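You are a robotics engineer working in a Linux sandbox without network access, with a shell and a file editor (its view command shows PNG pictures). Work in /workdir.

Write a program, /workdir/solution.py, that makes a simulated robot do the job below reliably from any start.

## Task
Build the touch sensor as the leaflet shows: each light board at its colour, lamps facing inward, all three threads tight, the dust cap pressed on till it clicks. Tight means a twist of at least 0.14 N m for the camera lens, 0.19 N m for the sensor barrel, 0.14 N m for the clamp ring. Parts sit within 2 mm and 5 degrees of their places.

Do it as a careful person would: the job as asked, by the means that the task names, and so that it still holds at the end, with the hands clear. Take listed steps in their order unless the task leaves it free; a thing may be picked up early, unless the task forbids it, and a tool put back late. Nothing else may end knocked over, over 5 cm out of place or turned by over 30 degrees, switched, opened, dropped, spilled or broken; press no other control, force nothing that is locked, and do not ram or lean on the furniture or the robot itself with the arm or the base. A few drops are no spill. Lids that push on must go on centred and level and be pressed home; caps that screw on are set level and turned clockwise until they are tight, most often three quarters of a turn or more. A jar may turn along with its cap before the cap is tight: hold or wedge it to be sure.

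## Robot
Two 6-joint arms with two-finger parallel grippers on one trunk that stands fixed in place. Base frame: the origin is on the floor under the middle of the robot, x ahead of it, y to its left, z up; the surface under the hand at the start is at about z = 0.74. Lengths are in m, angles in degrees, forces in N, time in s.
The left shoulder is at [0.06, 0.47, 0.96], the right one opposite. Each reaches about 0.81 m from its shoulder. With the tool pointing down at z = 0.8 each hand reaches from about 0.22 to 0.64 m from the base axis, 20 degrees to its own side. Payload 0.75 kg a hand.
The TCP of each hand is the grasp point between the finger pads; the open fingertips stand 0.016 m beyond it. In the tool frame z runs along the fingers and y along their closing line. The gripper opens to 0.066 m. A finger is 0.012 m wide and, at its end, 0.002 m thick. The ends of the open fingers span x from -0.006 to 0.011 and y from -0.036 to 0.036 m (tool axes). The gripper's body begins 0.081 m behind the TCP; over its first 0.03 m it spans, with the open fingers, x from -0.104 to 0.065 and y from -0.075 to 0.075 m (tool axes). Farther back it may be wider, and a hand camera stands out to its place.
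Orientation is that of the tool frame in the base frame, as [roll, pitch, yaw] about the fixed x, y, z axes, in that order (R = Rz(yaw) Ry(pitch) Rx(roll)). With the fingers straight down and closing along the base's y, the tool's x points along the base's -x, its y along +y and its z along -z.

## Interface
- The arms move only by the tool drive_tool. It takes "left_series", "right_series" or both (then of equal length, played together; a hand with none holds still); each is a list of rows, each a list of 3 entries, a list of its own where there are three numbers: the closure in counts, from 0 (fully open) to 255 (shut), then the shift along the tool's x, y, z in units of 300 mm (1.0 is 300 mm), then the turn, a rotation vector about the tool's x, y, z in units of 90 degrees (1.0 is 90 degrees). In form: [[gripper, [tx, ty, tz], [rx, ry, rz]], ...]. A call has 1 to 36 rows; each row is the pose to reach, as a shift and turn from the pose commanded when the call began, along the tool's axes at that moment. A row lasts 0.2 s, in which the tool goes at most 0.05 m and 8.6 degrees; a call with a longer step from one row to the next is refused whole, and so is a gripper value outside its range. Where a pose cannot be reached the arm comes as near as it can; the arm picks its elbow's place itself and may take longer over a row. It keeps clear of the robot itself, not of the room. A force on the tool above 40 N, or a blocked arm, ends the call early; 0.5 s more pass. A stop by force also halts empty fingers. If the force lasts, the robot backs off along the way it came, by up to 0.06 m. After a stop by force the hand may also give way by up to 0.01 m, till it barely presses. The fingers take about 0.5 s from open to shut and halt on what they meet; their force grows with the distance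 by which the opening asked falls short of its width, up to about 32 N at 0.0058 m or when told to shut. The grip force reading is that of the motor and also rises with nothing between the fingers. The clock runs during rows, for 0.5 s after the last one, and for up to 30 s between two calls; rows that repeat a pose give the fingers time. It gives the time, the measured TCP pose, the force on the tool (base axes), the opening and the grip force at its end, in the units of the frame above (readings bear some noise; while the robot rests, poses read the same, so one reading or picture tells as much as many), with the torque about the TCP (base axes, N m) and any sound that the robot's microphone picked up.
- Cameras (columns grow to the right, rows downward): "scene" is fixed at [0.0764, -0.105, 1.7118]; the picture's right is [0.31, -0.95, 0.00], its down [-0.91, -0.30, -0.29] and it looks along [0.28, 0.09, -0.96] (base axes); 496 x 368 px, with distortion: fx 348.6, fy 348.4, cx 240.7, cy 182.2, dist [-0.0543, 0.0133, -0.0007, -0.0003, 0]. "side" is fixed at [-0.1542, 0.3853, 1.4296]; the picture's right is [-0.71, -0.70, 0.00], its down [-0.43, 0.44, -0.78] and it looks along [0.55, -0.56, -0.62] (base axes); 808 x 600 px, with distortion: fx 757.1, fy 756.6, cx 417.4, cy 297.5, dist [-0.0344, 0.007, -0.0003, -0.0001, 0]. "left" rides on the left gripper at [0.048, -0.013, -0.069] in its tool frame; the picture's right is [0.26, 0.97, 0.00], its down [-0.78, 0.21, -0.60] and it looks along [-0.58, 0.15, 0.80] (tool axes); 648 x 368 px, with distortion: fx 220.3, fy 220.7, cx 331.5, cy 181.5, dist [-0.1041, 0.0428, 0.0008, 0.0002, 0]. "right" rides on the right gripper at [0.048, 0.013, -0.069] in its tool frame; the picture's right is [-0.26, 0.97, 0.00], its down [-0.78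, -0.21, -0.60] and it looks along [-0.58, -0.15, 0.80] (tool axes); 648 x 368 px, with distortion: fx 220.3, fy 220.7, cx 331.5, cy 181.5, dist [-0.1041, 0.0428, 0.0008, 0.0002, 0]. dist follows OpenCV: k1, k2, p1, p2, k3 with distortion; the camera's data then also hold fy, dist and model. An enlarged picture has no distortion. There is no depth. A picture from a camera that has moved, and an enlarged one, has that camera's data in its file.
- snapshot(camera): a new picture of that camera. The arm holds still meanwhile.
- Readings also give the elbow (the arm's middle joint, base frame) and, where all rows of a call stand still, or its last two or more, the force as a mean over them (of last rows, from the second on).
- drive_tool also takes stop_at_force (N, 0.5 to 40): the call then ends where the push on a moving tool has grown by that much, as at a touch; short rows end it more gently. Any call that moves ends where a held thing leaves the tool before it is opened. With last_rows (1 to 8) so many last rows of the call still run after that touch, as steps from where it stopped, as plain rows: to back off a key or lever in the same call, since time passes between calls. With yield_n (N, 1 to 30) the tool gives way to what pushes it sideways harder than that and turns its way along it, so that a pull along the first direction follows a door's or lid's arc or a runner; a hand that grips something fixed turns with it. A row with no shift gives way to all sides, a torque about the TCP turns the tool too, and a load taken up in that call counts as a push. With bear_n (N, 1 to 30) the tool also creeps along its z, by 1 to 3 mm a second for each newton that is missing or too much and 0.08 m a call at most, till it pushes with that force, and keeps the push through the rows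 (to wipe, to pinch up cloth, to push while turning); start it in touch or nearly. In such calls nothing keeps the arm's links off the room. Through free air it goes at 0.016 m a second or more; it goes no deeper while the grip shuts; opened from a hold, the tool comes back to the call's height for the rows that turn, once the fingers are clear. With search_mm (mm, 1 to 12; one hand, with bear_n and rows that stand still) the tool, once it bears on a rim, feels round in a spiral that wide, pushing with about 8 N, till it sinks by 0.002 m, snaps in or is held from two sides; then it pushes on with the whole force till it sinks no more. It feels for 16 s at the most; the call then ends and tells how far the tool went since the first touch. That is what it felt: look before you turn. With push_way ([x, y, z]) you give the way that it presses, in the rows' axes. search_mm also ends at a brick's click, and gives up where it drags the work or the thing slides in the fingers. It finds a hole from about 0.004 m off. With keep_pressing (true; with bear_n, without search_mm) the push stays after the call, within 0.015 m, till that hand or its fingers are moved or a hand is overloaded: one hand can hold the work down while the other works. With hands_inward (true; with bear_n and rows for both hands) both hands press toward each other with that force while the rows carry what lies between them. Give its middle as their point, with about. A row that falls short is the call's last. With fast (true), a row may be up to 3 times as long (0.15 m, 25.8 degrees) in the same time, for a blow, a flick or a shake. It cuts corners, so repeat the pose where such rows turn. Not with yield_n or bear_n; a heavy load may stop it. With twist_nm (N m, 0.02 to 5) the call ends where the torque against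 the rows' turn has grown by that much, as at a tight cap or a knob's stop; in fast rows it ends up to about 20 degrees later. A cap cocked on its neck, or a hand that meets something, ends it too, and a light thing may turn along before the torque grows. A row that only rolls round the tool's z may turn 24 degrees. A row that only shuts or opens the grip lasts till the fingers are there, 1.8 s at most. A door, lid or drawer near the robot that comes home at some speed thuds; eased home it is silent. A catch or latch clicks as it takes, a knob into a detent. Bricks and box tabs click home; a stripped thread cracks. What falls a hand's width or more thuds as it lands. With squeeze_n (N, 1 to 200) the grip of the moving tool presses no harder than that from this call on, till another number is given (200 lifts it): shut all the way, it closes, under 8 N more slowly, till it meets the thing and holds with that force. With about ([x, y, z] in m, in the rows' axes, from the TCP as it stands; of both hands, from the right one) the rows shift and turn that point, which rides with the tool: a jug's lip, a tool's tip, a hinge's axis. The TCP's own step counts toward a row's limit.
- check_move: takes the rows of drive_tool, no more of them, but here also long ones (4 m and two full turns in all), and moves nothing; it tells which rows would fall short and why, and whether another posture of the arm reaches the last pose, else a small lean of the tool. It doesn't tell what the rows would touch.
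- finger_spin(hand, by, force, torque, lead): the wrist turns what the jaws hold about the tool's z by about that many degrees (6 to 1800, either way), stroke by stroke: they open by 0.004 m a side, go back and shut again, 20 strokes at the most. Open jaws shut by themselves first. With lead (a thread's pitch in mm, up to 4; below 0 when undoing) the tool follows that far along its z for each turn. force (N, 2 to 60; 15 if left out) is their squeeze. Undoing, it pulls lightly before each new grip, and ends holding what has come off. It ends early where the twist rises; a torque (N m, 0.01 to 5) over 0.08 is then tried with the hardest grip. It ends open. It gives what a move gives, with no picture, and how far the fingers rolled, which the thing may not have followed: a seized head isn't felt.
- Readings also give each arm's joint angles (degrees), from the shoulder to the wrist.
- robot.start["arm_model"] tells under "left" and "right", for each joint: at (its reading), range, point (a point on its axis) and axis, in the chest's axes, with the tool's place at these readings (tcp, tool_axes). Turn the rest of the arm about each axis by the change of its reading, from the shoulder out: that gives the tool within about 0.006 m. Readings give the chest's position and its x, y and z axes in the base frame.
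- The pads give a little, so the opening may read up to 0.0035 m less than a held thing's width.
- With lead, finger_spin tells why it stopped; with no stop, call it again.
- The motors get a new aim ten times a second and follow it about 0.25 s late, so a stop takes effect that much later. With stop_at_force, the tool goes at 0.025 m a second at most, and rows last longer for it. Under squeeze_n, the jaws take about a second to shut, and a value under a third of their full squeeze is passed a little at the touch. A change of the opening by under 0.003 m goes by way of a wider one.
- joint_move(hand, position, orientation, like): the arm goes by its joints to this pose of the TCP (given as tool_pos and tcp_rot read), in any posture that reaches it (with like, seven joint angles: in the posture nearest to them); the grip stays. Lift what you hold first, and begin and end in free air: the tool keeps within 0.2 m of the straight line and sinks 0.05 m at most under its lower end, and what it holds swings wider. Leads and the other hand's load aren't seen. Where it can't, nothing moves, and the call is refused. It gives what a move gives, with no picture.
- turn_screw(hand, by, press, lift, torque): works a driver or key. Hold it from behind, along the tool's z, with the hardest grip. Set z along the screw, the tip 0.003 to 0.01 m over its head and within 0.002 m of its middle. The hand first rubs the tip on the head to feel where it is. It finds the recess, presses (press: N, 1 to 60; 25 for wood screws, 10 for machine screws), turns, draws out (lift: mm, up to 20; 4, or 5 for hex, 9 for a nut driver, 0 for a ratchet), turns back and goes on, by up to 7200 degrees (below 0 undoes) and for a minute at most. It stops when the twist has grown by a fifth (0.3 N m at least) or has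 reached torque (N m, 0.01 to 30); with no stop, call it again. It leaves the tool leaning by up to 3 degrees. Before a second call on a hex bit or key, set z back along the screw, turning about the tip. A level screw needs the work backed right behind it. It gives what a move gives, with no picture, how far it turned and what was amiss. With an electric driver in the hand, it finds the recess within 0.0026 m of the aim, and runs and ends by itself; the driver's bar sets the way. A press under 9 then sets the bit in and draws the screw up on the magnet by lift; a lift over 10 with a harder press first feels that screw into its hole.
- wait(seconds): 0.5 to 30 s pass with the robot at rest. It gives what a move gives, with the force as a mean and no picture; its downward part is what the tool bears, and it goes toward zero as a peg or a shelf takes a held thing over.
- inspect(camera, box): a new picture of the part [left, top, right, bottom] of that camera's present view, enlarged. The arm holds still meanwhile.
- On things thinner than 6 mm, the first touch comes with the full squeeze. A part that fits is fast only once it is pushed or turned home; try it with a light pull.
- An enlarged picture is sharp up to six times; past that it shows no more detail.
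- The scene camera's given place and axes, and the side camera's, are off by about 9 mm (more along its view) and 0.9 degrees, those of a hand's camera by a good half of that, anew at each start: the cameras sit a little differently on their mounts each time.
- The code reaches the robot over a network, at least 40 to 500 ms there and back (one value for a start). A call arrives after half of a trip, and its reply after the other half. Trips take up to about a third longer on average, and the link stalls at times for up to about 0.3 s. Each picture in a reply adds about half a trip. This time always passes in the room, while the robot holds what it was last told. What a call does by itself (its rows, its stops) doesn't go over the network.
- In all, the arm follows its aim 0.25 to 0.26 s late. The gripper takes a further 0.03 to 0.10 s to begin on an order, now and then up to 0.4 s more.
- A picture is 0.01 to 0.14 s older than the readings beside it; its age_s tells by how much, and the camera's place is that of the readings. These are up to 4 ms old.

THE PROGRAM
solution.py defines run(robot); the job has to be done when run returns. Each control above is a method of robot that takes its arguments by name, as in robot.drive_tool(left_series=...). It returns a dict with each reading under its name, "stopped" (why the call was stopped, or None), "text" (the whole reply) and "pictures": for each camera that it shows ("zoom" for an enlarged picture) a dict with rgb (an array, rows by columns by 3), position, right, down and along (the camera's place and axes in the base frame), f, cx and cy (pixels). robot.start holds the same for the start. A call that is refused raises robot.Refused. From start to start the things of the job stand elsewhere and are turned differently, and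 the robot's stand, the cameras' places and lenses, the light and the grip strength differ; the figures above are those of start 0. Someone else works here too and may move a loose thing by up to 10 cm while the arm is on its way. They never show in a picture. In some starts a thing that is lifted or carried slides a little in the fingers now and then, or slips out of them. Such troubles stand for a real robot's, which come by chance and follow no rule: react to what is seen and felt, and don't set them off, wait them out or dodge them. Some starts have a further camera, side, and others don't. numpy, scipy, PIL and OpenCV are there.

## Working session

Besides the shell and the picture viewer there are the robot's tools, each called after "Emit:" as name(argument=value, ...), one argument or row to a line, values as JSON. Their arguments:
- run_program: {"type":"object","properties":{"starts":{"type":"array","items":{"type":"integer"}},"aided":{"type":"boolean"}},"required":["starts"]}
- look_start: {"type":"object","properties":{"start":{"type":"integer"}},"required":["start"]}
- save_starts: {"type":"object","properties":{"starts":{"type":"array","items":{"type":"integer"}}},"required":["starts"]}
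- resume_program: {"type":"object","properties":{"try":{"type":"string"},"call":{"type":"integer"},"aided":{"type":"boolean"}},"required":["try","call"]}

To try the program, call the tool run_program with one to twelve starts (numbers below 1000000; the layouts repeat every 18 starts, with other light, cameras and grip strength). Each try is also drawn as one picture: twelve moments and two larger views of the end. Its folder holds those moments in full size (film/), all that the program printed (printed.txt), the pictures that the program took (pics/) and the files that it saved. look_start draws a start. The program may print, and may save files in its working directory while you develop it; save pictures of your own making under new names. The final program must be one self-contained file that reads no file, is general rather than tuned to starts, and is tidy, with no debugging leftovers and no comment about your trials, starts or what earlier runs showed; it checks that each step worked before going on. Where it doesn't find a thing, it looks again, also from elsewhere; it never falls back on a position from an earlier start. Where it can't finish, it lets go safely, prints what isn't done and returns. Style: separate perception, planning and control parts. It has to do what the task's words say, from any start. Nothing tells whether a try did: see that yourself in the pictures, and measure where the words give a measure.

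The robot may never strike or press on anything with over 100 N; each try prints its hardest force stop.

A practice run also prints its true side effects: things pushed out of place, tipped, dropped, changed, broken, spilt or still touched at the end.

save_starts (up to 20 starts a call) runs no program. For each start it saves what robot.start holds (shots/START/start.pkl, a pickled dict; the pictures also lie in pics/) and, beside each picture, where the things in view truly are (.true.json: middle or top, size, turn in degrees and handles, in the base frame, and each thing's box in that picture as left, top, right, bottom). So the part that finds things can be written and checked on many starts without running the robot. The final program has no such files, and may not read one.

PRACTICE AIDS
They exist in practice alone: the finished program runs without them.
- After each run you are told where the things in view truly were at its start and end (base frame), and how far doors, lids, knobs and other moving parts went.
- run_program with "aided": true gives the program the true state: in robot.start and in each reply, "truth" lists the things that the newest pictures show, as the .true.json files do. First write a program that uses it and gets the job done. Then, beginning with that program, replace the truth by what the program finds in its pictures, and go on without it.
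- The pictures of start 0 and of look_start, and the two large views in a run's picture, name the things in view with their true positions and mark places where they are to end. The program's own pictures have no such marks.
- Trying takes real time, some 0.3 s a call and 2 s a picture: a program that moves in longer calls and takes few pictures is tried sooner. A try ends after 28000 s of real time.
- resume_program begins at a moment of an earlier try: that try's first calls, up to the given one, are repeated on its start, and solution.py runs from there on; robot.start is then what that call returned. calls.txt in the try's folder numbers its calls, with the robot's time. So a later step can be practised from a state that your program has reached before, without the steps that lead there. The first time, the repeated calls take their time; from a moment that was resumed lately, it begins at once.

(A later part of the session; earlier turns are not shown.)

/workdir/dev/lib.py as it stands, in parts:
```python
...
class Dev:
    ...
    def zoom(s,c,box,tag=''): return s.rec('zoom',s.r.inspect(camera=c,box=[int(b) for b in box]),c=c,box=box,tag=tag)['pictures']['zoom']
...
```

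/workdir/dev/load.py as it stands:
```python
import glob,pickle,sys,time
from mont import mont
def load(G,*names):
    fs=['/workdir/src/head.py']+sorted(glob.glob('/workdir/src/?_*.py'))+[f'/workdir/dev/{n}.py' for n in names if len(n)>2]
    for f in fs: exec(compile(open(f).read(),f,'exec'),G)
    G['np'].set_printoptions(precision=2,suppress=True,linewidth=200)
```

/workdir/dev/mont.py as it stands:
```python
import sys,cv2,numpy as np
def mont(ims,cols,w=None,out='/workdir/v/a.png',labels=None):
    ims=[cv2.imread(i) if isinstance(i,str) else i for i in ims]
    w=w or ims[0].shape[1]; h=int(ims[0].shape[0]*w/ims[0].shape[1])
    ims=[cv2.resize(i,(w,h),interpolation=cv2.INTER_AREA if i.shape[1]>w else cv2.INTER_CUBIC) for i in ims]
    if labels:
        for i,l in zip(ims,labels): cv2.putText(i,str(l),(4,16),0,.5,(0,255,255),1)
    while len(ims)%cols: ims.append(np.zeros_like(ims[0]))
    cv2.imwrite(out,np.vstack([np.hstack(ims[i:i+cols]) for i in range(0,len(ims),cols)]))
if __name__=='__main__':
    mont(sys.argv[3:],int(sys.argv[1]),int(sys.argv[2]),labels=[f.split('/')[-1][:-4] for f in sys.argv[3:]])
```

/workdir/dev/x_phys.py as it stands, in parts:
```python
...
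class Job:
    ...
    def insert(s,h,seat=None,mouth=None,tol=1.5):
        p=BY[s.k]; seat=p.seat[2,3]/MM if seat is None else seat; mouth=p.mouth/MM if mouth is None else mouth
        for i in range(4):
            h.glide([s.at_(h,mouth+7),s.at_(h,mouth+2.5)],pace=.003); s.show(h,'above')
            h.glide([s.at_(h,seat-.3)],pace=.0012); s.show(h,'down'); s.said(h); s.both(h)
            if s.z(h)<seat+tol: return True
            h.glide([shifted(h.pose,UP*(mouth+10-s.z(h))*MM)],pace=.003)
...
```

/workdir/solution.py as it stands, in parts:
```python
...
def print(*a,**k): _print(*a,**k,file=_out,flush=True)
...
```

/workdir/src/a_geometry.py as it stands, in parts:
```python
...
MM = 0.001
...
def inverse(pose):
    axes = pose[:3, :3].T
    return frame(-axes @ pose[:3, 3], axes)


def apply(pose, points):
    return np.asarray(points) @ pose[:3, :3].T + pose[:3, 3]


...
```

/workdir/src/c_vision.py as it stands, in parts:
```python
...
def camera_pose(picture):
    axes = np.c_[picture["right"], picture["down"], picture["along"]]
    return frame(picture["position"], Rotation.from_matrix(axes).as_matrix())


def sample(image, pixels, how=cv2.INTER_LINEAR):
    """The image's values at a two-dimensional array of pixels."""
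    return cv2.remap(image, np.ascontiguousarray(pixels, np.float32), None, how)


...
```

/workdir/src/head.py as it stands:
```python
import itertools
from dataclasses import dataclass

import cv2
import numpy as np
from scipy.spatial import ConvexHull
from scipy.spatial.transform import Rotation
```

```bash
cd /workdir; cat dev/spy.py dev/x_cal.py dev/x_phys.py dev/x_1.py dev/over.py
```

```text
import pickle,time,traceback
np.set_printoptions(precision=2,suppress=True,linewidth=200)
LOG=[]
_out=open('out.txt','w'); _print=print
def print(*a,**k): _print(*a,**k,file=_out,flush=True)
def note(tag,**k): LOG.append(dict(tag=tag,**k))
def keep(robot,name,state):
    pickle.dump((robot.n,robot.start,robot.truth,state),open('keep_%s.pkl'%name.replace(' ','_'),'wb')); print('KEEP',name,'call',robot.n)
SPY=[]
def _spy(): return SPY[0]
def restore(robot,path):
    n,start,truth,state=pickle.load(open(path,'rb')); now=robot.start; robot.n=n; robot.start=start; robot.truth=truth; LOG[0]['r']=start; return state
import copyreg,sys,types
class Spy:
    def __reduce__(s): return (_spy,())
    def __init__(s,robot): s.robot=robot; s.start=robot.start; s.Refused=robot.Refused; s.n=0; s.truth={t['name']:t for t in robot.start.get('truth',[])}
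    def __getattr__(s,name):
        f=getattr(s.robot,name)
        def call(**k):
            r=f(**k); s.n+=1
            for t in r.get('truth',[]): s.truth[t['name']]=t
            note('call',name=name,args=k,n=s.n,r={a:b for a,b in r.items() if a not in('pictures',)},pics=r.get('pictures',{}))
            return r
        return call
def spied(robot,go):
    s=Spy(robot); SPY.append(s); _m=sys.modules[__name__]=types.ModuleType(__name__); _m.__dict__.update(globals()); note('start',r=robot.start); t=time.time()
    try: go(s)
    except Exception: print(traceback.format_exc()); _print(traceback.format_exc()[-600:])
    finally: pickle.dump(LOG,open('log.pkl','wb')); _print('real %.0f s, cpu %.0f s'%(time.time()-t,time.process_time()))
def run(robot): spied(robot,go)
def setup(robot,sides=('left','right')):
    B=np.array(robot.truth['blue light board']['centre'])+[.107,-.15,0]; B[2]=.74
    H={}
    for side,s in(('left',1),('right',-1)):
        h=H[side]=Hand(robot,side); h.model=ArmModel(h.chain,robot.start,inverse(frame(B))); h.swing(frame((.30,.60*s,1.02),leaning(20*DEG*s,0)))
    return B,H
def fit_base(h):
    e=h.model.expected(h.angles,Estimate(np.eye(4),np.zeros((6,6))))
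    v,q=h.look(e.position,.06+2*e.doubt); e=h.model.expected(q,Estimate(np.eye(4),spread(.4*MM,.2*DEG)))
    bl=placed(finger_shape(h.width).solids,inverse(h.model.mount()))
    f=search(v,BASE,e.pose,e.covariance,bl)[0]; f=refine(v,BASE,f.pose,spread(.01,3*DEG),bl,(3,2))
    d=difference(f.pose,e.pose); print(h.side,'base %.2f'%f.support,d[:3]/MM,d[3:]/DEG)
    if f.support>.6: h.model.learn(q,f)
def fit_fingers(h):
    e=h.model.expected(None,Estimate(np.eye(4),spread(.5*MM,.3*DEG))); v,q=h.look(e.position,.05)
    sh=finger_shape(h.width); f=search(v,sh,e.pose,e.covariance)[0]; f=refine(v,sh,f.pose,spread(.003,1*DEG),(),(3,2))
    d=difference(f.pose,e.pose); print(h.side,'fingers %.2f'%f.support,d[:3]/MM,d[3:]/DEG,np.sqrt(np.diag(f.covariance))/([MM]*3+[DEG]*3))
    if f.support>.5: h.model.learn(None,f)
def viewpose(h,target,da,lean,height,off=0):
    az=heading(target-h.model.shoulder)+da*DEG; R=leaning(az,lean*DEG)
    C=frame(axes=R)@h.model.mount(); el=np.arctan2(-C[2,2],norm(C[:2,2]))+off*DEG
    P=target-level(az)*(height+C[2,3]-target[2])/np.tan(el)-C[:3,3]; P[2]=height
    for i in range(50):
        w=P-.216*R[:,2]-h.model.shoulder
        if norm(w)<.585: break
        P-=.003*level(heading(w))
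    return frame(P,R)
def calibrate(h):
    s=1 if h.side=='left' else -1; T=np.array([0,0,.015])
    M=viewpose(h,T,0,10,.14); h.swing(inverse(h.model.robot_pose)@M@inverse(FINGERTIPS))
    for da,lean,z,off in((0,10,.12,0),(-55,8,.08,10),(-45,30,.07,15),(0,35,.07,20),(50,28,.07,15),(60,5,.08,0),(0,-10,.09,-5),(10,18,.06,20)):
        h.glide([viewpose(h,T,da,lean,z,off)]); fit_base(h)
    for w in(.04,.02): h.grip(w); fit_fingers(h)
    h.grip(.066)
    print(h.side,h.model.errors/np.r_[[DEG]*6,[MM]*3,[DEG]*3,[MM]*3,[DEG]*3])
def park(h):
    s=1 if h.side=='left' else -1
    h.glide([shifted(h.pose,[0,0,max(0,.15-h.pose[2,3])])]); h.swing(frame((.30,.60*s,1.02),leaning(20*DEG*s,0)))
BY={p.name.split()[-1] if 'board' not in p.name and 'ring' not in p.name else p.name.split()[0]:p for p in PARTS}
def f1(a): return np.array2string(np.asarray(a),precision=1,separator=' ')
def dm(d): return f1(np.asarray(d)[:3]/MM)+f1(np.asarray(d)[3:]/DEG)
class Job:
    def __init__(s,robot):
        s.robot=robot; s.B,s.H=setup(robot); s.at={}; s.cal=set(); s.active=None
        for k,p in BY.items():
            t=robot.truth.get(p.name)
            if t is None: print('no truth',k); continue
            s.at[k]=yawed(t['yaw']*DEG if p.sides==4 else 0,np.r_[(np.array(t['centre'])-s.B)[:2]+[.001,0],t['foot_top_z'][0]-.74])
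    def obstacles(s,but=None):
        return BASE_BLOCKS+[Block(frame((-.107,.15,0)),(.02,.068),0,.017),Block(frame((.074,.255,0)),(0,0),.04,.072),Block(frame((.25,0,0)),(.09,.3),0,.08),Block(frame((.28,0,0)),(.08,.3),0,.26)]+[b for k,v in s.at.items() if k!=but for b in BY[k].blocks(v)]
    def use(s,side):
        if s.active not in(None,side): s.park(s.H[s.active])
        s.active=side
        if side not in s.cal: s.cal.add(side); calibrate(s.H[side])
        return s.H[side]
    def park(s,h):
        sg=1 if h.side=='left' else -1
        s.travel(h,h.model.robot_pose@frame((.30,.60*sg,1.02),leaning(20*DEG*sg,0))@FINGERTIPS); s.active=None
    def travel(s,h,goal,hanging=0):
        ends=Reach(h.model,s.obstacles()).route(h.pose,goal,h.width,hanging)
        st=h.sweep([ends[1],ends[2],h.model.solve(goal,ends[3])]); print(' travel',st,dm(difference(h.pose,goal)),f1(h.angles/DEG))
    def blockers(s,h,q,but=None):
        C=inverse(h.model.camera(q)); bl=placed(finger_shape(h.width).solids,inverse(h.model.mount()))
        bl+=placed(BASE.solids,C)+placed(RACK.solids,C@frame((-.106,.15,0)))
        for k,v in s.at.items():
            if k!=but and norm(v[:3,3]-h.pose[:3,3])<.12: bl+=placed(BY[k].shape.solids,C@v)
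        return bl
    def locate(s,h,k,sig=2.5):
        p=BY[k]; est=Estimate(s.at[k],spread(np.array([sig,sig,.8])*MM,np.array([.4,.4,3])*DEG*(1 if p.sides!=1 else np.array([4,8,1]))))
        c=apply(inverse(h.model.camera(h.angles))@est.pose,UP*p.height/2); v,q=h.look(c,np.hypot(p.radius,p.height/2)+3*sig*MM)
        e=h.model.expected(q,est); bl=s.blockers(h,q,k); f=search(v,p.shape,e.pose,e.covariance,bl)[0]; W=h.model.camera(q)@f.pose
        note('fit',k=k,pose=f.pose,bl=bl,n=s.robot.n,kind='world')
        print(' locate',k,'%.2f'%f.support,f.count,dm(difference(W,s.at[k])),'at',dm(difference(W,np.eye(4))))
        if f.support>.45: s.at[k]=W
        return f.support
    def inhand(s,h,k,held,sig=1):
        p=BY[k]; est=Estimate(held,spread(np.array([1.2,.4,1.2])*MM*sig,np.array([1.5,3,1.5])*DEG*sig))
        c=apply(inverse(h.model.mount())@held,UP*p.height/2); v,q=h.look(c,np.hypot(p.radius,p.height/2)+4*MM)
        e=h.model.expected(None,est); bl=s.blockers(h,q,k); f=search(v,p.shape,e.pose,e.covariance,bl)[0]; W=h.model.mount()@f.pose
        note('fit',k=k,pose=f.pose,bl=bl,n=s.robot.n,kind='held')
        print(' inhand',k,'%.2f'%f.support,f.count,dm(difference(W,held)),'sd',dm(np.sqrt(np.diag(f.within(h.model.mount()).covariance))*10),'w %.1f'%(h.width/MM))
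        return W if f.support>.4 else held
    def settle(s,h,goal):
        for i in range(3):
            d=difference(goal,h.pose)
            if d[2]>-1.2*MM: break
            h.slide([d[:3]*[.7,.7,1]+UP*.5*MM],2*MM)
        print(' settle',i,dm(difference(h.pose,goal)))
    def pick(s,k,lift=0,sides=('left','right')):
        p=BY[k]; T=best_transfer({a:Reach(s.H[a].model,s.obstacles(k)) for a in sides},p,s.at[k],shifted(p.seat,UP*lift*MM))
        print('PICK',k,T.side,'lean %.0f cost %.1f'%(np.arcsin(-T.grip[2,0])/DEG,T.cost),T.hold)
        h=s.use(T.side); up=UP*(p.height-T.hold.low+.018); h.closure=0
        s.travel(h,shifted(T.pick,up)); rel=inverse(s.at[k])@T.pick; s.locate(h,k,3.5); s.locate(h,k,1)
        P=s.at[k]; P=yawed(heading(P[:3,0]),P[:3,3]) if p.sides!=1 else P; goal=P@rel
        h.grip(opening_for(T.hold.width)); h.glide([shifted(goal,up*.7),shifted(goal,UP*.003)],pace=.008); s.settle(h,goal)
        held=inverse(h.pose)@P; h.grip(0,squeeze_n=20); r=h.reading; print(' grip %.1f %.1f'%(h.width/MM,r[h.side+'_gripper_force']),dm(difference(inverse(h.pose)@P,held)))
        held=inverse(h.pose)@P; held[1,3]-=apply(held,UP*T.hold.low)[1]
        h.glide([shifted(h.pose,UP*.035)],pace=.008); del s.at[k]
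        held=s.inhand(h,k,held); s.T,s.held,s.k,s.rel=T,held,k,rel
        return h
    def aim(s,h,z):
        """hand pose that has the held part upright on its seat's axis with its foot at z"""
        p=BY[s.k]; want=s.T.place@s.held
        if p.sides: P=min(p.turns(p.seat),key=lambda t:norm(difference(t,want)[3:]))
        else: P=yawed(heading(want[:3,0]),p.seat[:3,3])
        P=P.copy(); P[2,3]=z; return P@inverse(s.held),P
    def hover(s,h,above=10):
        p=BY[s.k]; s.travel(h,s.aim(h,p.mouth+(above+12)*MM)[0],p.height); h.glide([s.aim(h,p.mouth+above*MM)[0]],pace=.006)
        s.held=s.inhand(h,s.k,s.held,.6)
    def release(s,h):
        p=BY[s.k]; s.at[s.k]=h.pose@s.held; print(' release at',dm(difference(s.at[s.k],p.seat)))
        h.relax(); h.grip(opening_for(s.T.hold.width)); print(' opened',dm(difference(h.pose@s.held,p.seat)))
        h.glide([shifted(h.pose,UP*(p.height-s.T.hold.low+.015))],pace=.008); h.grip(.066)
    def truth(s,h,k):
        h.look(); t=s.robot.truth[BY[k].name]; print(' truth',k,f1((np.array(t['centre'])-s.B)/MM),f1((np.array(t['foot_top_z'])-.74)/MM),t['yaw'],t.get('tilt'))
    def show(s,h,tag=''):
        p=BY[s.k]; P=s.aim(h,0)[1]; d=difference(h.pose@s.held,P); r=h.reading
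        print('  %s t %.0f'%(tag,r['t']),dm(d),'press',f1(h.press/MM),'F',f1(r[h.side+'_wrist_force']),'w %.1f'%(h.width/MM))
    def said(s,h):
        t=[l for l in h.reading['text'].split('\n') if not l.startswith(('left','right','t:','chest','truth'))]
        if t: print('   TEXT',t)
    def down(s,h): return (h.pose[:3,:3].T@-UP).tolist()
    def both(s,h):
        p=BY[s.k]; c=apply(inverse(h.model.mount())@s.held,UP*p.height/2); v,q=h.look(c,max(np.hypot(p.radius,p.height/2)+4*MM,.03)); C=h.model.camera(q)
        e=Estimate(s.held,spread(.8*MM,1.5*DEG)).within(inverse(h.model.mount())); bl=s.blockers(h,q,s.k); f=search(v,p.shape,e.pose,e.covariance,bl)[0]
        b=search(v,BASE,inverse(C),spread(1*MM,.4*DEG),bl[:2]+placed(p.shape.solids,f.pose)+bl[2+len(BASE.solids):])[0]; note('both',k=s.k,pose=f.pose,base=b.pose,bl=bl,n=s.robot.n)
        print('   both %.2f %.2f'%(f.support,b.support),'slip',dm(difference(C@f.pose,C@e.pose)),'flex',dm(difference(inverse(b.pose)@inverse(h.model.mount()),C@inverse(h.model.mount()))),'part',dm(difference(inverse(b.pose)@f.pose,s.aim(h,0)[1])))
        if f.support>.45: s.held=h.model.mount()@f.pose
    def at_(s,h,z,off=(0,0)): return shifted(s.aim(h,z*MM)[0],np.r_[off,0]*MM)
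    def z(s,h): return (h.pose@s.held)[2,3]/MM
    def insert(s,h,seat=None,mouth=None,tol=1.5):
        p=BY[s.k]; seat=p.seat[2,3]/MM if seat is None else seat; mouth=p.mouth/MM if mouth is None else mouth
        for i in range(4):
            h.glide([s.at_(h,mouth+7),s.at_(h,mouth+2.5)],pace=.003); s.show(h,'above')
            h.glide([s.at_(h,seat-.3)],pace=.0012); s.show(h,'down'); s.said(h); s.both(h)
            if s.z(h)<seat+tol: return True
            h.glide([shifted(h.pose,UP*(mouth+10-s.z(h))*MM)],pace=.003)
    def twist(s,h): return h.reading[h.side+'_ft_torque']
    def arc(s,h,a,drop=0,base=None,n=None):
        P=h.pose if base is None else base; n=n or int(abs(a)/5)+1
        return [shifted(yawed(a*DEG*(i+1)/n)@P,-UP*drop*MM*(i+1)/n) for i in range(n)]
    def tr(s,h,k=None):
        h.look(); t=s.robot.truth[BY[k or s.k].name]; return 'truth %s %s yaw %s tilt %s'%(f1((np.array(t['centre'])-s.B)[:2]/MM),f1((np.array(t['foot_top_z'])-.74)/MM),t['yaw'],t.get('tilt'))
    def tw(s,h,tag,A):
        r=h.reading; P=h.pose@s.held
        print('  %s t %.0f'%(tag,r['t']),'yaw %.1f'%(difference(h.pose,A)[5]/DEG),f1(P[:3,3]/MM),'t5 %.2f'%np.dot(r[h.side+'_ft_torque'],read_pose(r,h.side)[:3,2]),'lag',f1(h.lag/DEG),'w %.1f'%(h.width/MM),(r['stopped'] or '')[:20],[l[:120] for l in r['text'].split('\n') if not l.startswith(('left','right','t:','chest','truth'))] or '')
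    def span(s,h,A,limit=2.5):
        a=np.arange(-150,151,5); c=Reach(h.model,s.obstacles()).cost(np.array([yawed(x*DEG)@A for x in a]),opening_for(s.T.hold.width))
        lo=hi=30; limit=max(limit,c[30]+.5)
        while lo>0 and c[lo-1]<limit: lo-=1
        while hi<60 and c[hi+1]<limit: hi+=1
        return a[lo],a[hi]
    def onaxis(s,h,k,z):
        p=BY[k]; est=Estimate(frame((0,0,z*MM)),spread(.8*MM,1.5*DEG)); C=h.model.camera(h.angles); v,q=h.look(apply(inverse(C),UP*(z*MM)),.036 if p.radius<.015 else .05); C=h.model.camera(q)
        e=est.within(inverse(C)); bl=s.blockers(h,q,k); f=search(v,p.shape,e.pose,e.covariance,bl)[0]
        b=search(v,BASE,inverse(C),spread(1*MM,.4*DEG),bl[:2]+placed(p.shape.solids,f.pose)+bl[2+len(BASE.solids):])[0]
        t=s.robot.truth[p.name]
        print('   seen %.2f %.2f'%(f.support,b.support),dm(difference(inverse(b.pose)@f.pose,np.eye(4))),'truth',f1((np.array(t['foot_top_z'])-.74)/MM),t['yaw'],t.get('tilt'),s.robot.truth['camera module']['yaw'] if k=='lens' else '')
        return (C@f.pose)[2,3]/MM
    def stroke(s,h,A,a,z0,z1,**k):
        a0=difference(h.pose,A)[5]/DEG; n=int(abs(a-a0)/4)+1
        return h.glide([shifted(yawed((a0+(a-a0)*(i+1)/n)*DEG)@A,UP*MM*(z0+(z1-z0)*(i+1)/n)) for i in range(n)],pace=.027,**k)
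    def screw(s,h,z,pitch,strokes,twist,stop=1,squeeze=14,until=1e9):
        A=s.at_(h,0); lo,hi=s.span(h,shifted(A,UP*z*MM)); print('span',lo,hi); stops=0; total=0; h.grip(0,squeeze_n=squeeze)
        for n in range(strokes):
            a0=difference(h.pose,A)[5]/DEG
            st=s.stroke(h,A,lo,z-1,z-1-pitch*(a0-lo)/360,**({'twist_nm':twist} if twist else {})); a=a0-difference(h.pose,A)[5]/DEG; total+=a; z-=pitch*a/360; s.tw(h,'%d %.0f'%(n,total),A)
            if h.width<.008: raise Exception('lost')
            if st: stops+=1
            s.regrip(h,A,hi,z)
            if n%2==0 or st: z=(z+s.onaxis(h,s.k,z))/2
            h.grip(0)
            if stops>=stop or total>until: break
        return A,z
    def regrip(s,h,A,hi,z):
        h.grip(opening_for(s.T.hold.width)); s.stroke(h,A,hi,z+2,z+3); d=difference(shifted(yawed(hi*DEG)@A,UP*z*MM),h.pose)
        if d[2]<-.8*MM: h.slide([d[:3]*[.7,.7,1]],2*MM)
    def probe(s,h,A,z,squeezes,step=3,n=5):
        for sq in squeezes:
            h.grip(0,squeeze_n=sq); print('squeeze',sq,h.reading[h.side+'_gripper_force'],s.tr(h))
            for i in range(n):
                a0=difference(h.pose,A)[5]/DEG; s.stroke(h,A,a0-step,z-1,z-1); s.tw(h,'probe',A)
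            h.take(s.robot.wait(seconds=10)); s.tw(h,'wait',A); print(s.tr(h))
    def feel(s,h,zs):
        for z in zs:
            h.glide([s.at_(h,z)],pace=.0012); s.show(h,'feel %.0f'%z); s.said(h)
            if s.z(h)>z+3: break
        s.both(h); print(s.tr(h))
    def tighten(s,h,A,z,twists,squeeze=200):
        lo,hi=s.span(h,shifted(A,UP*z*MM)); mid=min(hi,lo+55)
        for t in twists:
            s.regrip(h,A,mid,z); s.onaxis(h,s.k,z); h.grip(0,squeeze_n=squeeze); s.tw(h,'grip %.0f'%h.reading[h.side+'_gripper_force'],A)
            s.stroke(h,A,mid-50,z-1,z-1,twist_nm=t); s.tw(h,'twist %.2f'%t,A)
        s.regrip(h,A,mid,z); s.onaxis(h,s.k,z); s.at[s.k]=frame((0,0,z*MM)); h.glide([shifted(h.pose,UP*.04)],pace=.008); h.grip(.066,squeeze_n=20)
    def bandtest(s,h,tag):
        P=frame((0,0,.13),leaning(heading(-h.model.shoulder),30*DEG)); out=level(heading(-h.model.shoulder)); o=[]
        for Q in(P,shifted(P,out*.03-UP*.02)@yawed(.1),P): h.glide([Q],pace=.008); o.append(h.lag/DEG)
        print(' band',tag,o[1],o[2],dm(difference(h.pose,P)))
    def reset(s,h):
        h.swing(h.chain.pose(h.angles)); h.play.learnt*=0
    def board(s,h,k):
        seat=BY[k].seat; v,q=h.look(apply(inverse(h.model.camera(h.angles)),UP*.03),.04); C=h.model.camera(q); bl=s.blockers(h,q,k)
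        b=search(v,BASE,inverse(C),spread(1*MM,.4*DEG),bl[:2]+bl[2+len(BASE.solids):]+placed(BOARD.solids,inverse(C)@seat))[0]; est=Estimate(seat,spread(.5*MM,np.array([2,4,2])*DEG,seat[:3,:3])).within(b.pose)
        f=search(v,BOARD,est.pose,est.covariance,bl,turns=[(b.pose@seat)[:3,1]*a*DEG for a in(-4,0,4)])[0]
        print('   board %.2f'%f.support,dm(difference(inverse(seat)@inverse(b.pose)@f.pose,np.eye(4))),s.robot.truth[BY[k].name]['tilt'])
def go(robot):
    J=Job(robot); kind={(50,0):'lens',(45,5):'lens',(45,10):'barrel'}[(round(J.B[0]*100),round(J.B[1]*100))]
    J.use('left'); J.use('right')
    keep(robot,'cal',J)
    if kind=='lens':
        h=J.pick('module'); J.hover(h); J.both(h)
        if not J.insert(h): return
        J.release(h)
        h=J.pick('lens'); J.hover(h); J.both(h); J.insert(h,38)
        J.A,J.zz=J.screw(h,38,.7,22,0,until=1080); keep(robot,'seated',J); J.tighten(h,J.A,36.2,(.12,.16,.2,.25))
        J.bandtest(h,'after stop'); J.reset(h); J.bandtest(h,'after swing')
        h=J.pick('diffuser'); J.hover(h); J.both(h); J.insert(h); J.release(h); print(J.tr(h)); keep(robot,'diffuser',J)
        for k in('red','green','blue'):
            h=J.pick(k); J.hover(h,26); J.both(h); J.insert(h); J.release(h); J.board(h,k)
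        keep(robot,'boards',J)
    if kind=='barrel':
        h=J.pick('barrel'); J.hover(h); J.both(h); J.insert(h,19,26)
        J.A,J.zz=J.screw(h,19,1,16,0,squeeze=8,until=1080); J.tighten(h,J.A,16.2,(.2,.3),14)
        J.bandtest(h,'after stop'); J.reset(h); J.bandtest(h,'after swing'); keep(robot,'barrel',J)
        h=J.pick('window'); J.hover(h); J.both(h); J.insert(h,53.5); J.release(h); print(J.tr(h)); keep(robot,'window',J)
        h=J.pick('dome'); J.hover(h); J.both(h); J.insert(h); J.release(h); print(J.tr(h)); keep(robot,'dome',J)
        h=J.pick('clamp'); J.hover(h); J.both(h); J.feel(h,(74,68,63,59,56,53,50)); z=J.z(h)
        J.A,J.zz=J.screw(h,z,1,16,0,squeeze=8,until=1300); J.tighten(h,J.A,J.zz,(.15,.25),14); J.reset(h); keep(robot,'clamp',J)
        h=J.pick('cap'); J.hover(h); J.both(h); keep(robot,'cap',J); J.feel(h,(80,76,73,70,67,64,61))
def draw(v,items,scale=1):
    im=np.ascontiguousarray(v.rgb[...,::-1].clip(0,255).astype(np.uint8)); im=(255*(im/255.)**.7).astype(np.uint8); im=cv2.resize(im,None,fx=scale,fy=scale,interpolation=cv2.INTER_CUBIC)
    for shape,pose,bl,col in items:
        for p in v.pixels(apply(pose,shape.seen_edges(pose,bl)[:,:3])): cv2.circle(im,tuple(int(round(x*16)) for x in (p+.5)*scale-.5),20,col,-1,cv2.LINE_AA,4)
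    return im
def loadkeep(path):
    import types; m=types.ModuleType('solution'); m.__dict__.update(globals())
    class U(pickle.Unpickler):
        def find_class(s,mod,name): return (lambda:None) if name=='_spy' else globals()[name] if name in globals() and not mod.startswith(('numpy','scipy')) else super().find_class(mod,name)
    return U(open(path,'rb')).load()
```

View /workdir/start0/pics/000_side.png

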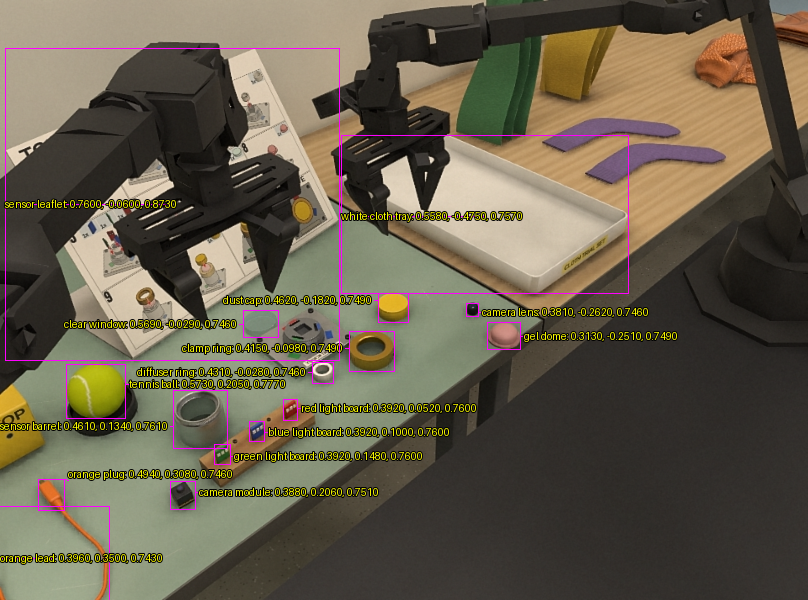

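```bash
cd /workdir; ls runs/005_start0 runs/005_start0/pics; cat runs/005_start0/calls.txt | head -30; ls shots/0 shots/0/pics; cat shots/0/pics/*scene.true.json | head -c 1500
```

```text
runs/005_start0:
calls.txt
film
film.png
log.pkl
pics
printed.txt
solution.py

runs/005_start0/pics:
000_left.json
000_left.png
000_right.json
000_right.png
000_scene.json
000_scene.png
000_side.json
000_side.png
003_scene.json
003_scene.png
004_zoom.json
004_zoom.png
005_zoom.json
005_zoom.png
006_zoom.json
006_zoom.png
007_zoom.json
007_zoom.png
008_zoom.json
008_zoom.png
009_zoom.json
009_zoom.png
010_zoom.json
010_zoom.png
011_zoom.json
011_zoom.png
012_zoom.json
012_zoom.png
013_zoom.json
013_zoom.png
014_zoom.json
014_zoom.png
1 2.4 s joint_move
2 4.7 s joint_move
3 4.8 s snapshot
4 5.1 s inspect
5 5.4 s inspect
6 5.6 s inspect
7 5.9 s inspect
8 6.2 s inspect
9 6.4 s inspect
10 6.7 s inspect
11 7.0 s inspect
12 7.2 s inspect
13 7.5 s inspect
14 7.7 s inspect
shots/0:
pics
start.pkl

shots/0/pics:
000_left.json
000_left.png
000_left.true.json
000_right.json
000_right.png
000_right.true.json
000_scene.json
000_scene.png
000_scene.true.json
000_side.json
000_side.png
000_side.true.json
{"time_s": 0.0, "things": [{"name": "camera module", "centre": [0.388, 0.206, 0.751], "size": [0.018, 0.018, 0.022], "yaw": 84.0, "tilt": 0, "foot_top_z": [0.74, 0.762], "box": [168, 141, 177, 151]}, {"name": "diffuser ring", "centre": [0.431, -0.028, 0.746], "size": [0.026, 0.026, 0.012], "yaw": 125.0, "tilt": 0, "foot_top_z": [0.74, 0.752], "box": [248, 153, 257, 163]}, {"name": "red light board", "centre": [0.392, 0.052, 0.76], "size": [0.016, 0.004, 0.029], "yaw": -90.0, "tilt": 0, "foot_top_z": [0.746, 0.775]}, {"name": "green light board", "centre": [0.392, 0.148, 0.76], "size": [0.016, 0.004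, 0.029], "yaw": -90.0, "tilt": 0, "foot_top_z": [0.746, 0.775]}, {"name": "blue light board", "centre": [0.392, 0.1, 0.76], "size": [0.016, 0.004, 0.029], "yaw": -90.0, "tilt": 0, "foot_top_z": [0.746, 0.775]}, {"name": "clear window", "centre": [0.569, -0.029, 0.746], "size": [0.046, 0.046, 0.012], "yaw": 2.0, "tilt": 0, "foot_top_z": [0.74, 0.752], "box": [259, 111, 274, 125]}, {"name": "gel dome", "centre": [0.313, -0.251, 0.749], "size": [0.045, 0.045, 0.019], "yaw": 27.0, "tilt": 0, "foot_top_z": [0.74, 0.759], "box": [306, 213, 322, 229]}, {"name": "camera lens", "centre": [0.381, -0.262, 0.746], "size": [0.016, 0.016, 0.012], "yaw": -161.0, "tilt": 0, "foot_top_z": [0.74, 0.752], "box": [322, 197, 327, 203]}, {"name": "sensor barrel", "centre": [0.461, 0.134, 0.761], "size": [0.057, 0.057, 0.042], "yaw": 140.0, "tilt": 0, "foot_top_z": [0.74, 0.782], "box": [196, 119, 214, 1
```

```bash
cd /workdir; cat > /tmp/m.py <<'E'
import cv2,glob,numpy as np
fs=sorted(glob.glob('/workdir/runs/00[56]_start*/pics/003_scene.png'))
print(len(fs),[cv2.imread(f).shape for f in fs])
ims=[cv2.resize(cv2.imread(f),(430,320),interpolation=cv2.INTER_AREA) for f in fs]
while len(ims)%3: ims.append(ims[0]*0)
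cv2.imwrite('/workdir/v/a.png',np.vstack([np.hstack(ims[i:i+3]) for i in range(0,len(ims),3)]))
E
python3 /tmp/m.py; cat runs/005_start0/pics/003_scene.json; echo; cat runs/005_start0/pics/004_zoom.json; sed -n 1,60p runs/005_start0/solution.py | tail -40
```

```text
8 [(368, 496, 3), (368, 496, 3), (368, 496, 3), (368, 496, 3), (368, 496, 3), (368, 496, 3), (368, 496, 3), (368, 496, 3)]
{"position": [0.0764, -0.105, 1.7118], "right": [0.3107, -0.9505, 0.0], "down": [-0.9098, -0.2973, -0.2897], "along": [0.2754, 0.09, -0.9571], "f": 348.6, "cx": 240.7, "cy": 182.2, "fy": 348.4, "dist": [-0.0543, 0.0133, -0.0007, -0.0003, 0], "model": "radial", "age_s": 0.076}
{"position": [0.0764, -0.105, 1.7118], "right": [0.3107, -0.9505, 0.0], "down": [-0.9098, -0.2973, -0.2897], "along": [0.2754, 0.09, -0.9571], "f": 976.3, "cx": 697.4, "cy": 528.6, "age_s": 0.101}import sys; sys.path.insert(0,'/workdir/dev')
from lib import *
def run(robot):
    d=Dev(robot)
    try: go(d)
    finally: d.save()
def go(d):
    d.jm('left',T(lean_R(20,0),[.30,.60,1.02]))
    d.jm('right',T(lean_R(-20,0),[.30,-.60,1.02]))
    c=d.snap('scene'); H,W=c['rgb'].shape[:2]
    g=np.stack(np.meshgrid(np.arange(.24,.72,.02),np.arange(-.42,.46,.02),[.74]),-1).reshape(-1,3)
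    uv=proj(c,g)
    for i in range(3):
        for j in range(3):
            b=[max(0,i*W/3-4),max(0,j*H/3-3),min(W,(i+1)*W/3+4),min(H,(j+1)*H/3+3)]
            if ((uv[:,0]>b[0])&(uv[:,0]<b[2])&(uv[:,1]>b[1])&(uv[:,1]<b[3])).any(): d.zoom('scene',b,'tile')
    for h in('left','right'):
        z=d.zoom(h,[0,0,648,368],'fingers')
    z=d.zoom('right',[200,0,400,200],'sq'); print(z['rgb'].shape,z['f'],z['cx'],z['cy'])
```

View /workdir/v/a.png

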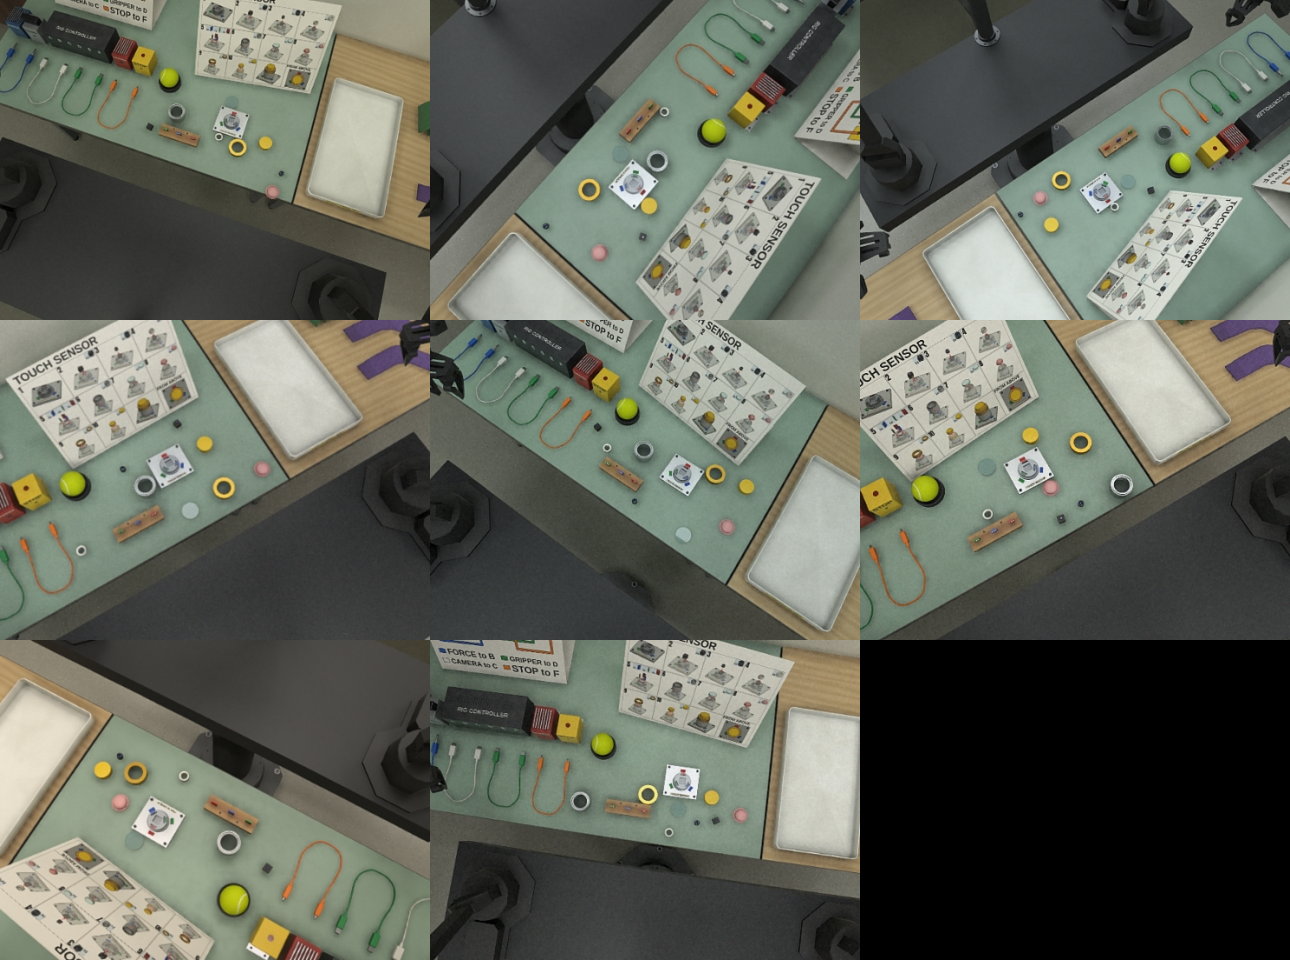

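```bash
cd /workdir; ls -d runs/00[56]_*; cat > /tmp/o.py <<'E'
import sys; sys.path.insert(0,'/workdir/dev')
from load import *
load(globals())
import json,re
TABLE_Z=.74; AREA=np.array([[.22,-.46],[.74,.5]])
def pic(f):
    d=json.load(open(f[:-4]+'.json')); d['rgb']=cv2.imread(f)[...,::-1].copy(); return d
def ortho(tiles):
    eye=np.array(tiles[0]['position']); H=eye[2]-TABLE_Z
    ys=np.arange(AREA[1,1],AREA[0,1],-MM); xs=np.arange(AREA[1,0],AREA[0,0],-MM)
    P=np.stack(np.meshgrid(xs,ys,[TABLE_Z],indexing='ij'),-1)[:,:,0]
    out=np.zeros(P.shape,np.float32); best=np.zeros(P.shape[:2])
    for t in tiles:
        c=apply(inverse(camera_pose(t)),P); px=np.array([t['cx'],t['cy']])+t['f']*c[...,:2]/c[...,2:]
        size=np.array(t['rgb'].shape[1::-1]); m=np.minimum(px,size-1-px).min(-1)
        im=sample(t['rgb'].astype(np.float32),px,cv2.INTER_CUBIC); out[m>best]=im[m>best]; best=np.maximum(best,m)
    return out
ims=[]
for r in sorted(glob.glob('/workdir/runs/00[56]_start*')):
    tiles=[pic(f) for f in sorted(glob.glob(r+'/pics/*zoom.png'))]; s=pic(r+'/pics/003_scene.png')
    tiles=[t for t in tiles if np.allclose(t['position'],s['position'])]
    ims.append(ortho(tiles)[...,::-1].clip(0,255).astype(np.uint8))
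cv2.imwrite('/workdir/v/a.png',np.vstack([ims[i][40:480] for i in (0,1,3)]))
E
python3 /tmp/o.py
```

```text
runs/005_start0
runs/005_start1
runs/005_start2
runs/005_start3
runs/005_start4
runs/005_start5
runs/005_start6
runs/005_start7
runs/005_start8
runs/006_start12
runs/006_start13
runs/006_start15Traceback (most recent call last):
  File "/tmp/o.py", line 20, in <module>
    tiles=[pic(f) for f in sorted(glob.glob(r+'/pics/*zoom.png'))]; s=pic(r+'/pics/003_scene.png')
                                                                      ~~~^^^^^^^^^^^^^^^^^^^^^^^^^
  File "/tmp/o.py", line 7, in pic
    d=json.load(open(f[:-4]+'.json')); d['rgb']=cv2.imread(f)[...,::-1].copy(); return d
                ~~~~^^^^^^^^^^^^^^^^
FileNotFoundError: [Errno 2] No such file or directory: '/workdir/runs/005_start3/pics/003_scene.json'
```

View /workdir/v/a.png

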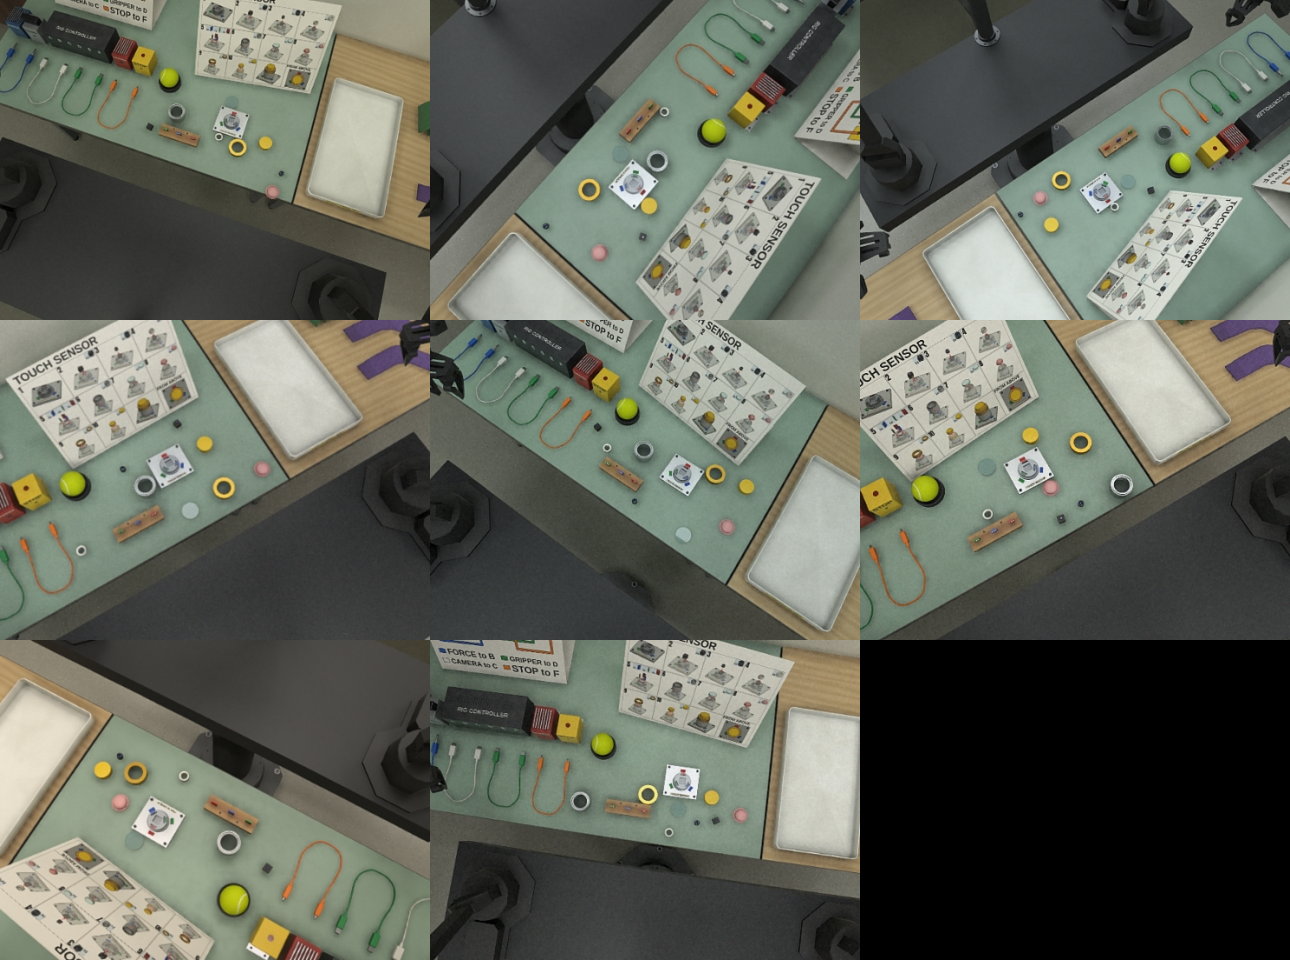

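```bash
cd /workdir; for r in runs/00[56]_*; do echo $r $(ls $r/pics | wc -l) $(tail -n1 $r/printed.txt | cut -c1-200); done; ls runs/005_start3/pics; cat runs/005_start3/calls.txt | head
```

```text
runs/005_start0 32 (372, 648, 3) 384.9 383.2 338.8
runs/005_start1 32 (372, 648, 3) 384.9 383.2 338.8
runs/005_start2 32 (372, 648, 3) 384.9 383.2 338.8
runs/005_start3 32 (372, 648, 3) 384.9 383.2 338.8
runs/005_start4 30 (372, 648, 3) 384.9 383.2 338.8
runs/005_start5 32 (372, 648, 3) 384.9 383.2 338.8
runs/005_start6 32 (372, 648, 3) 384.9 383.2 338.8
runs/005_start7 32 (372, 648, 3) 384.9 383.2 338.8
runs/005_start8 32 (372, 648, 3) 384.9 383.2 338.8
runs/006_start12 144
runs/006_start13 144
runs/006_start15 144
000_left.json
000_left.png
000_right.json
000_right.png
000_scene.json
000_scene.png
000_side.json
000_side.png
004_scene.json
004_scene.png
005_zoom.json
005_zoom.png
006_zoom.json
006_zoom.png
007_zoom.json
007_zoom.png
008_zoom.json
008_zoom.png
009_zoom.json
009_zoom.png
010_zoom.json
010_zoom.png
011_zoom.json
011_zoom.png
012_zoom.json
012_zoom.png
013_zoom.json
013_zoom.png
014_zoom.json
014_zoom.png
016_zoom.json
016_zoom.png
1 2.3 s joint_move
2 5.1 s joint_move
3 5.4 s snapshot
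4 6.0 s inspect
5 6.5 s inspect
6 7.0 s inspect
7 7.5 s inspect
8 8.0 s inspect
9 8.6 s inspect
10 9.1 s inspect
```

```bash
cd /workdir; sed -i "s#s=pic(r+'/pics/003_scene.png')#s=pic(r+'/pics/000_scene.png')#" /tmp/o.py; python3 /tmp/o.py
```

```text
(no output)
```

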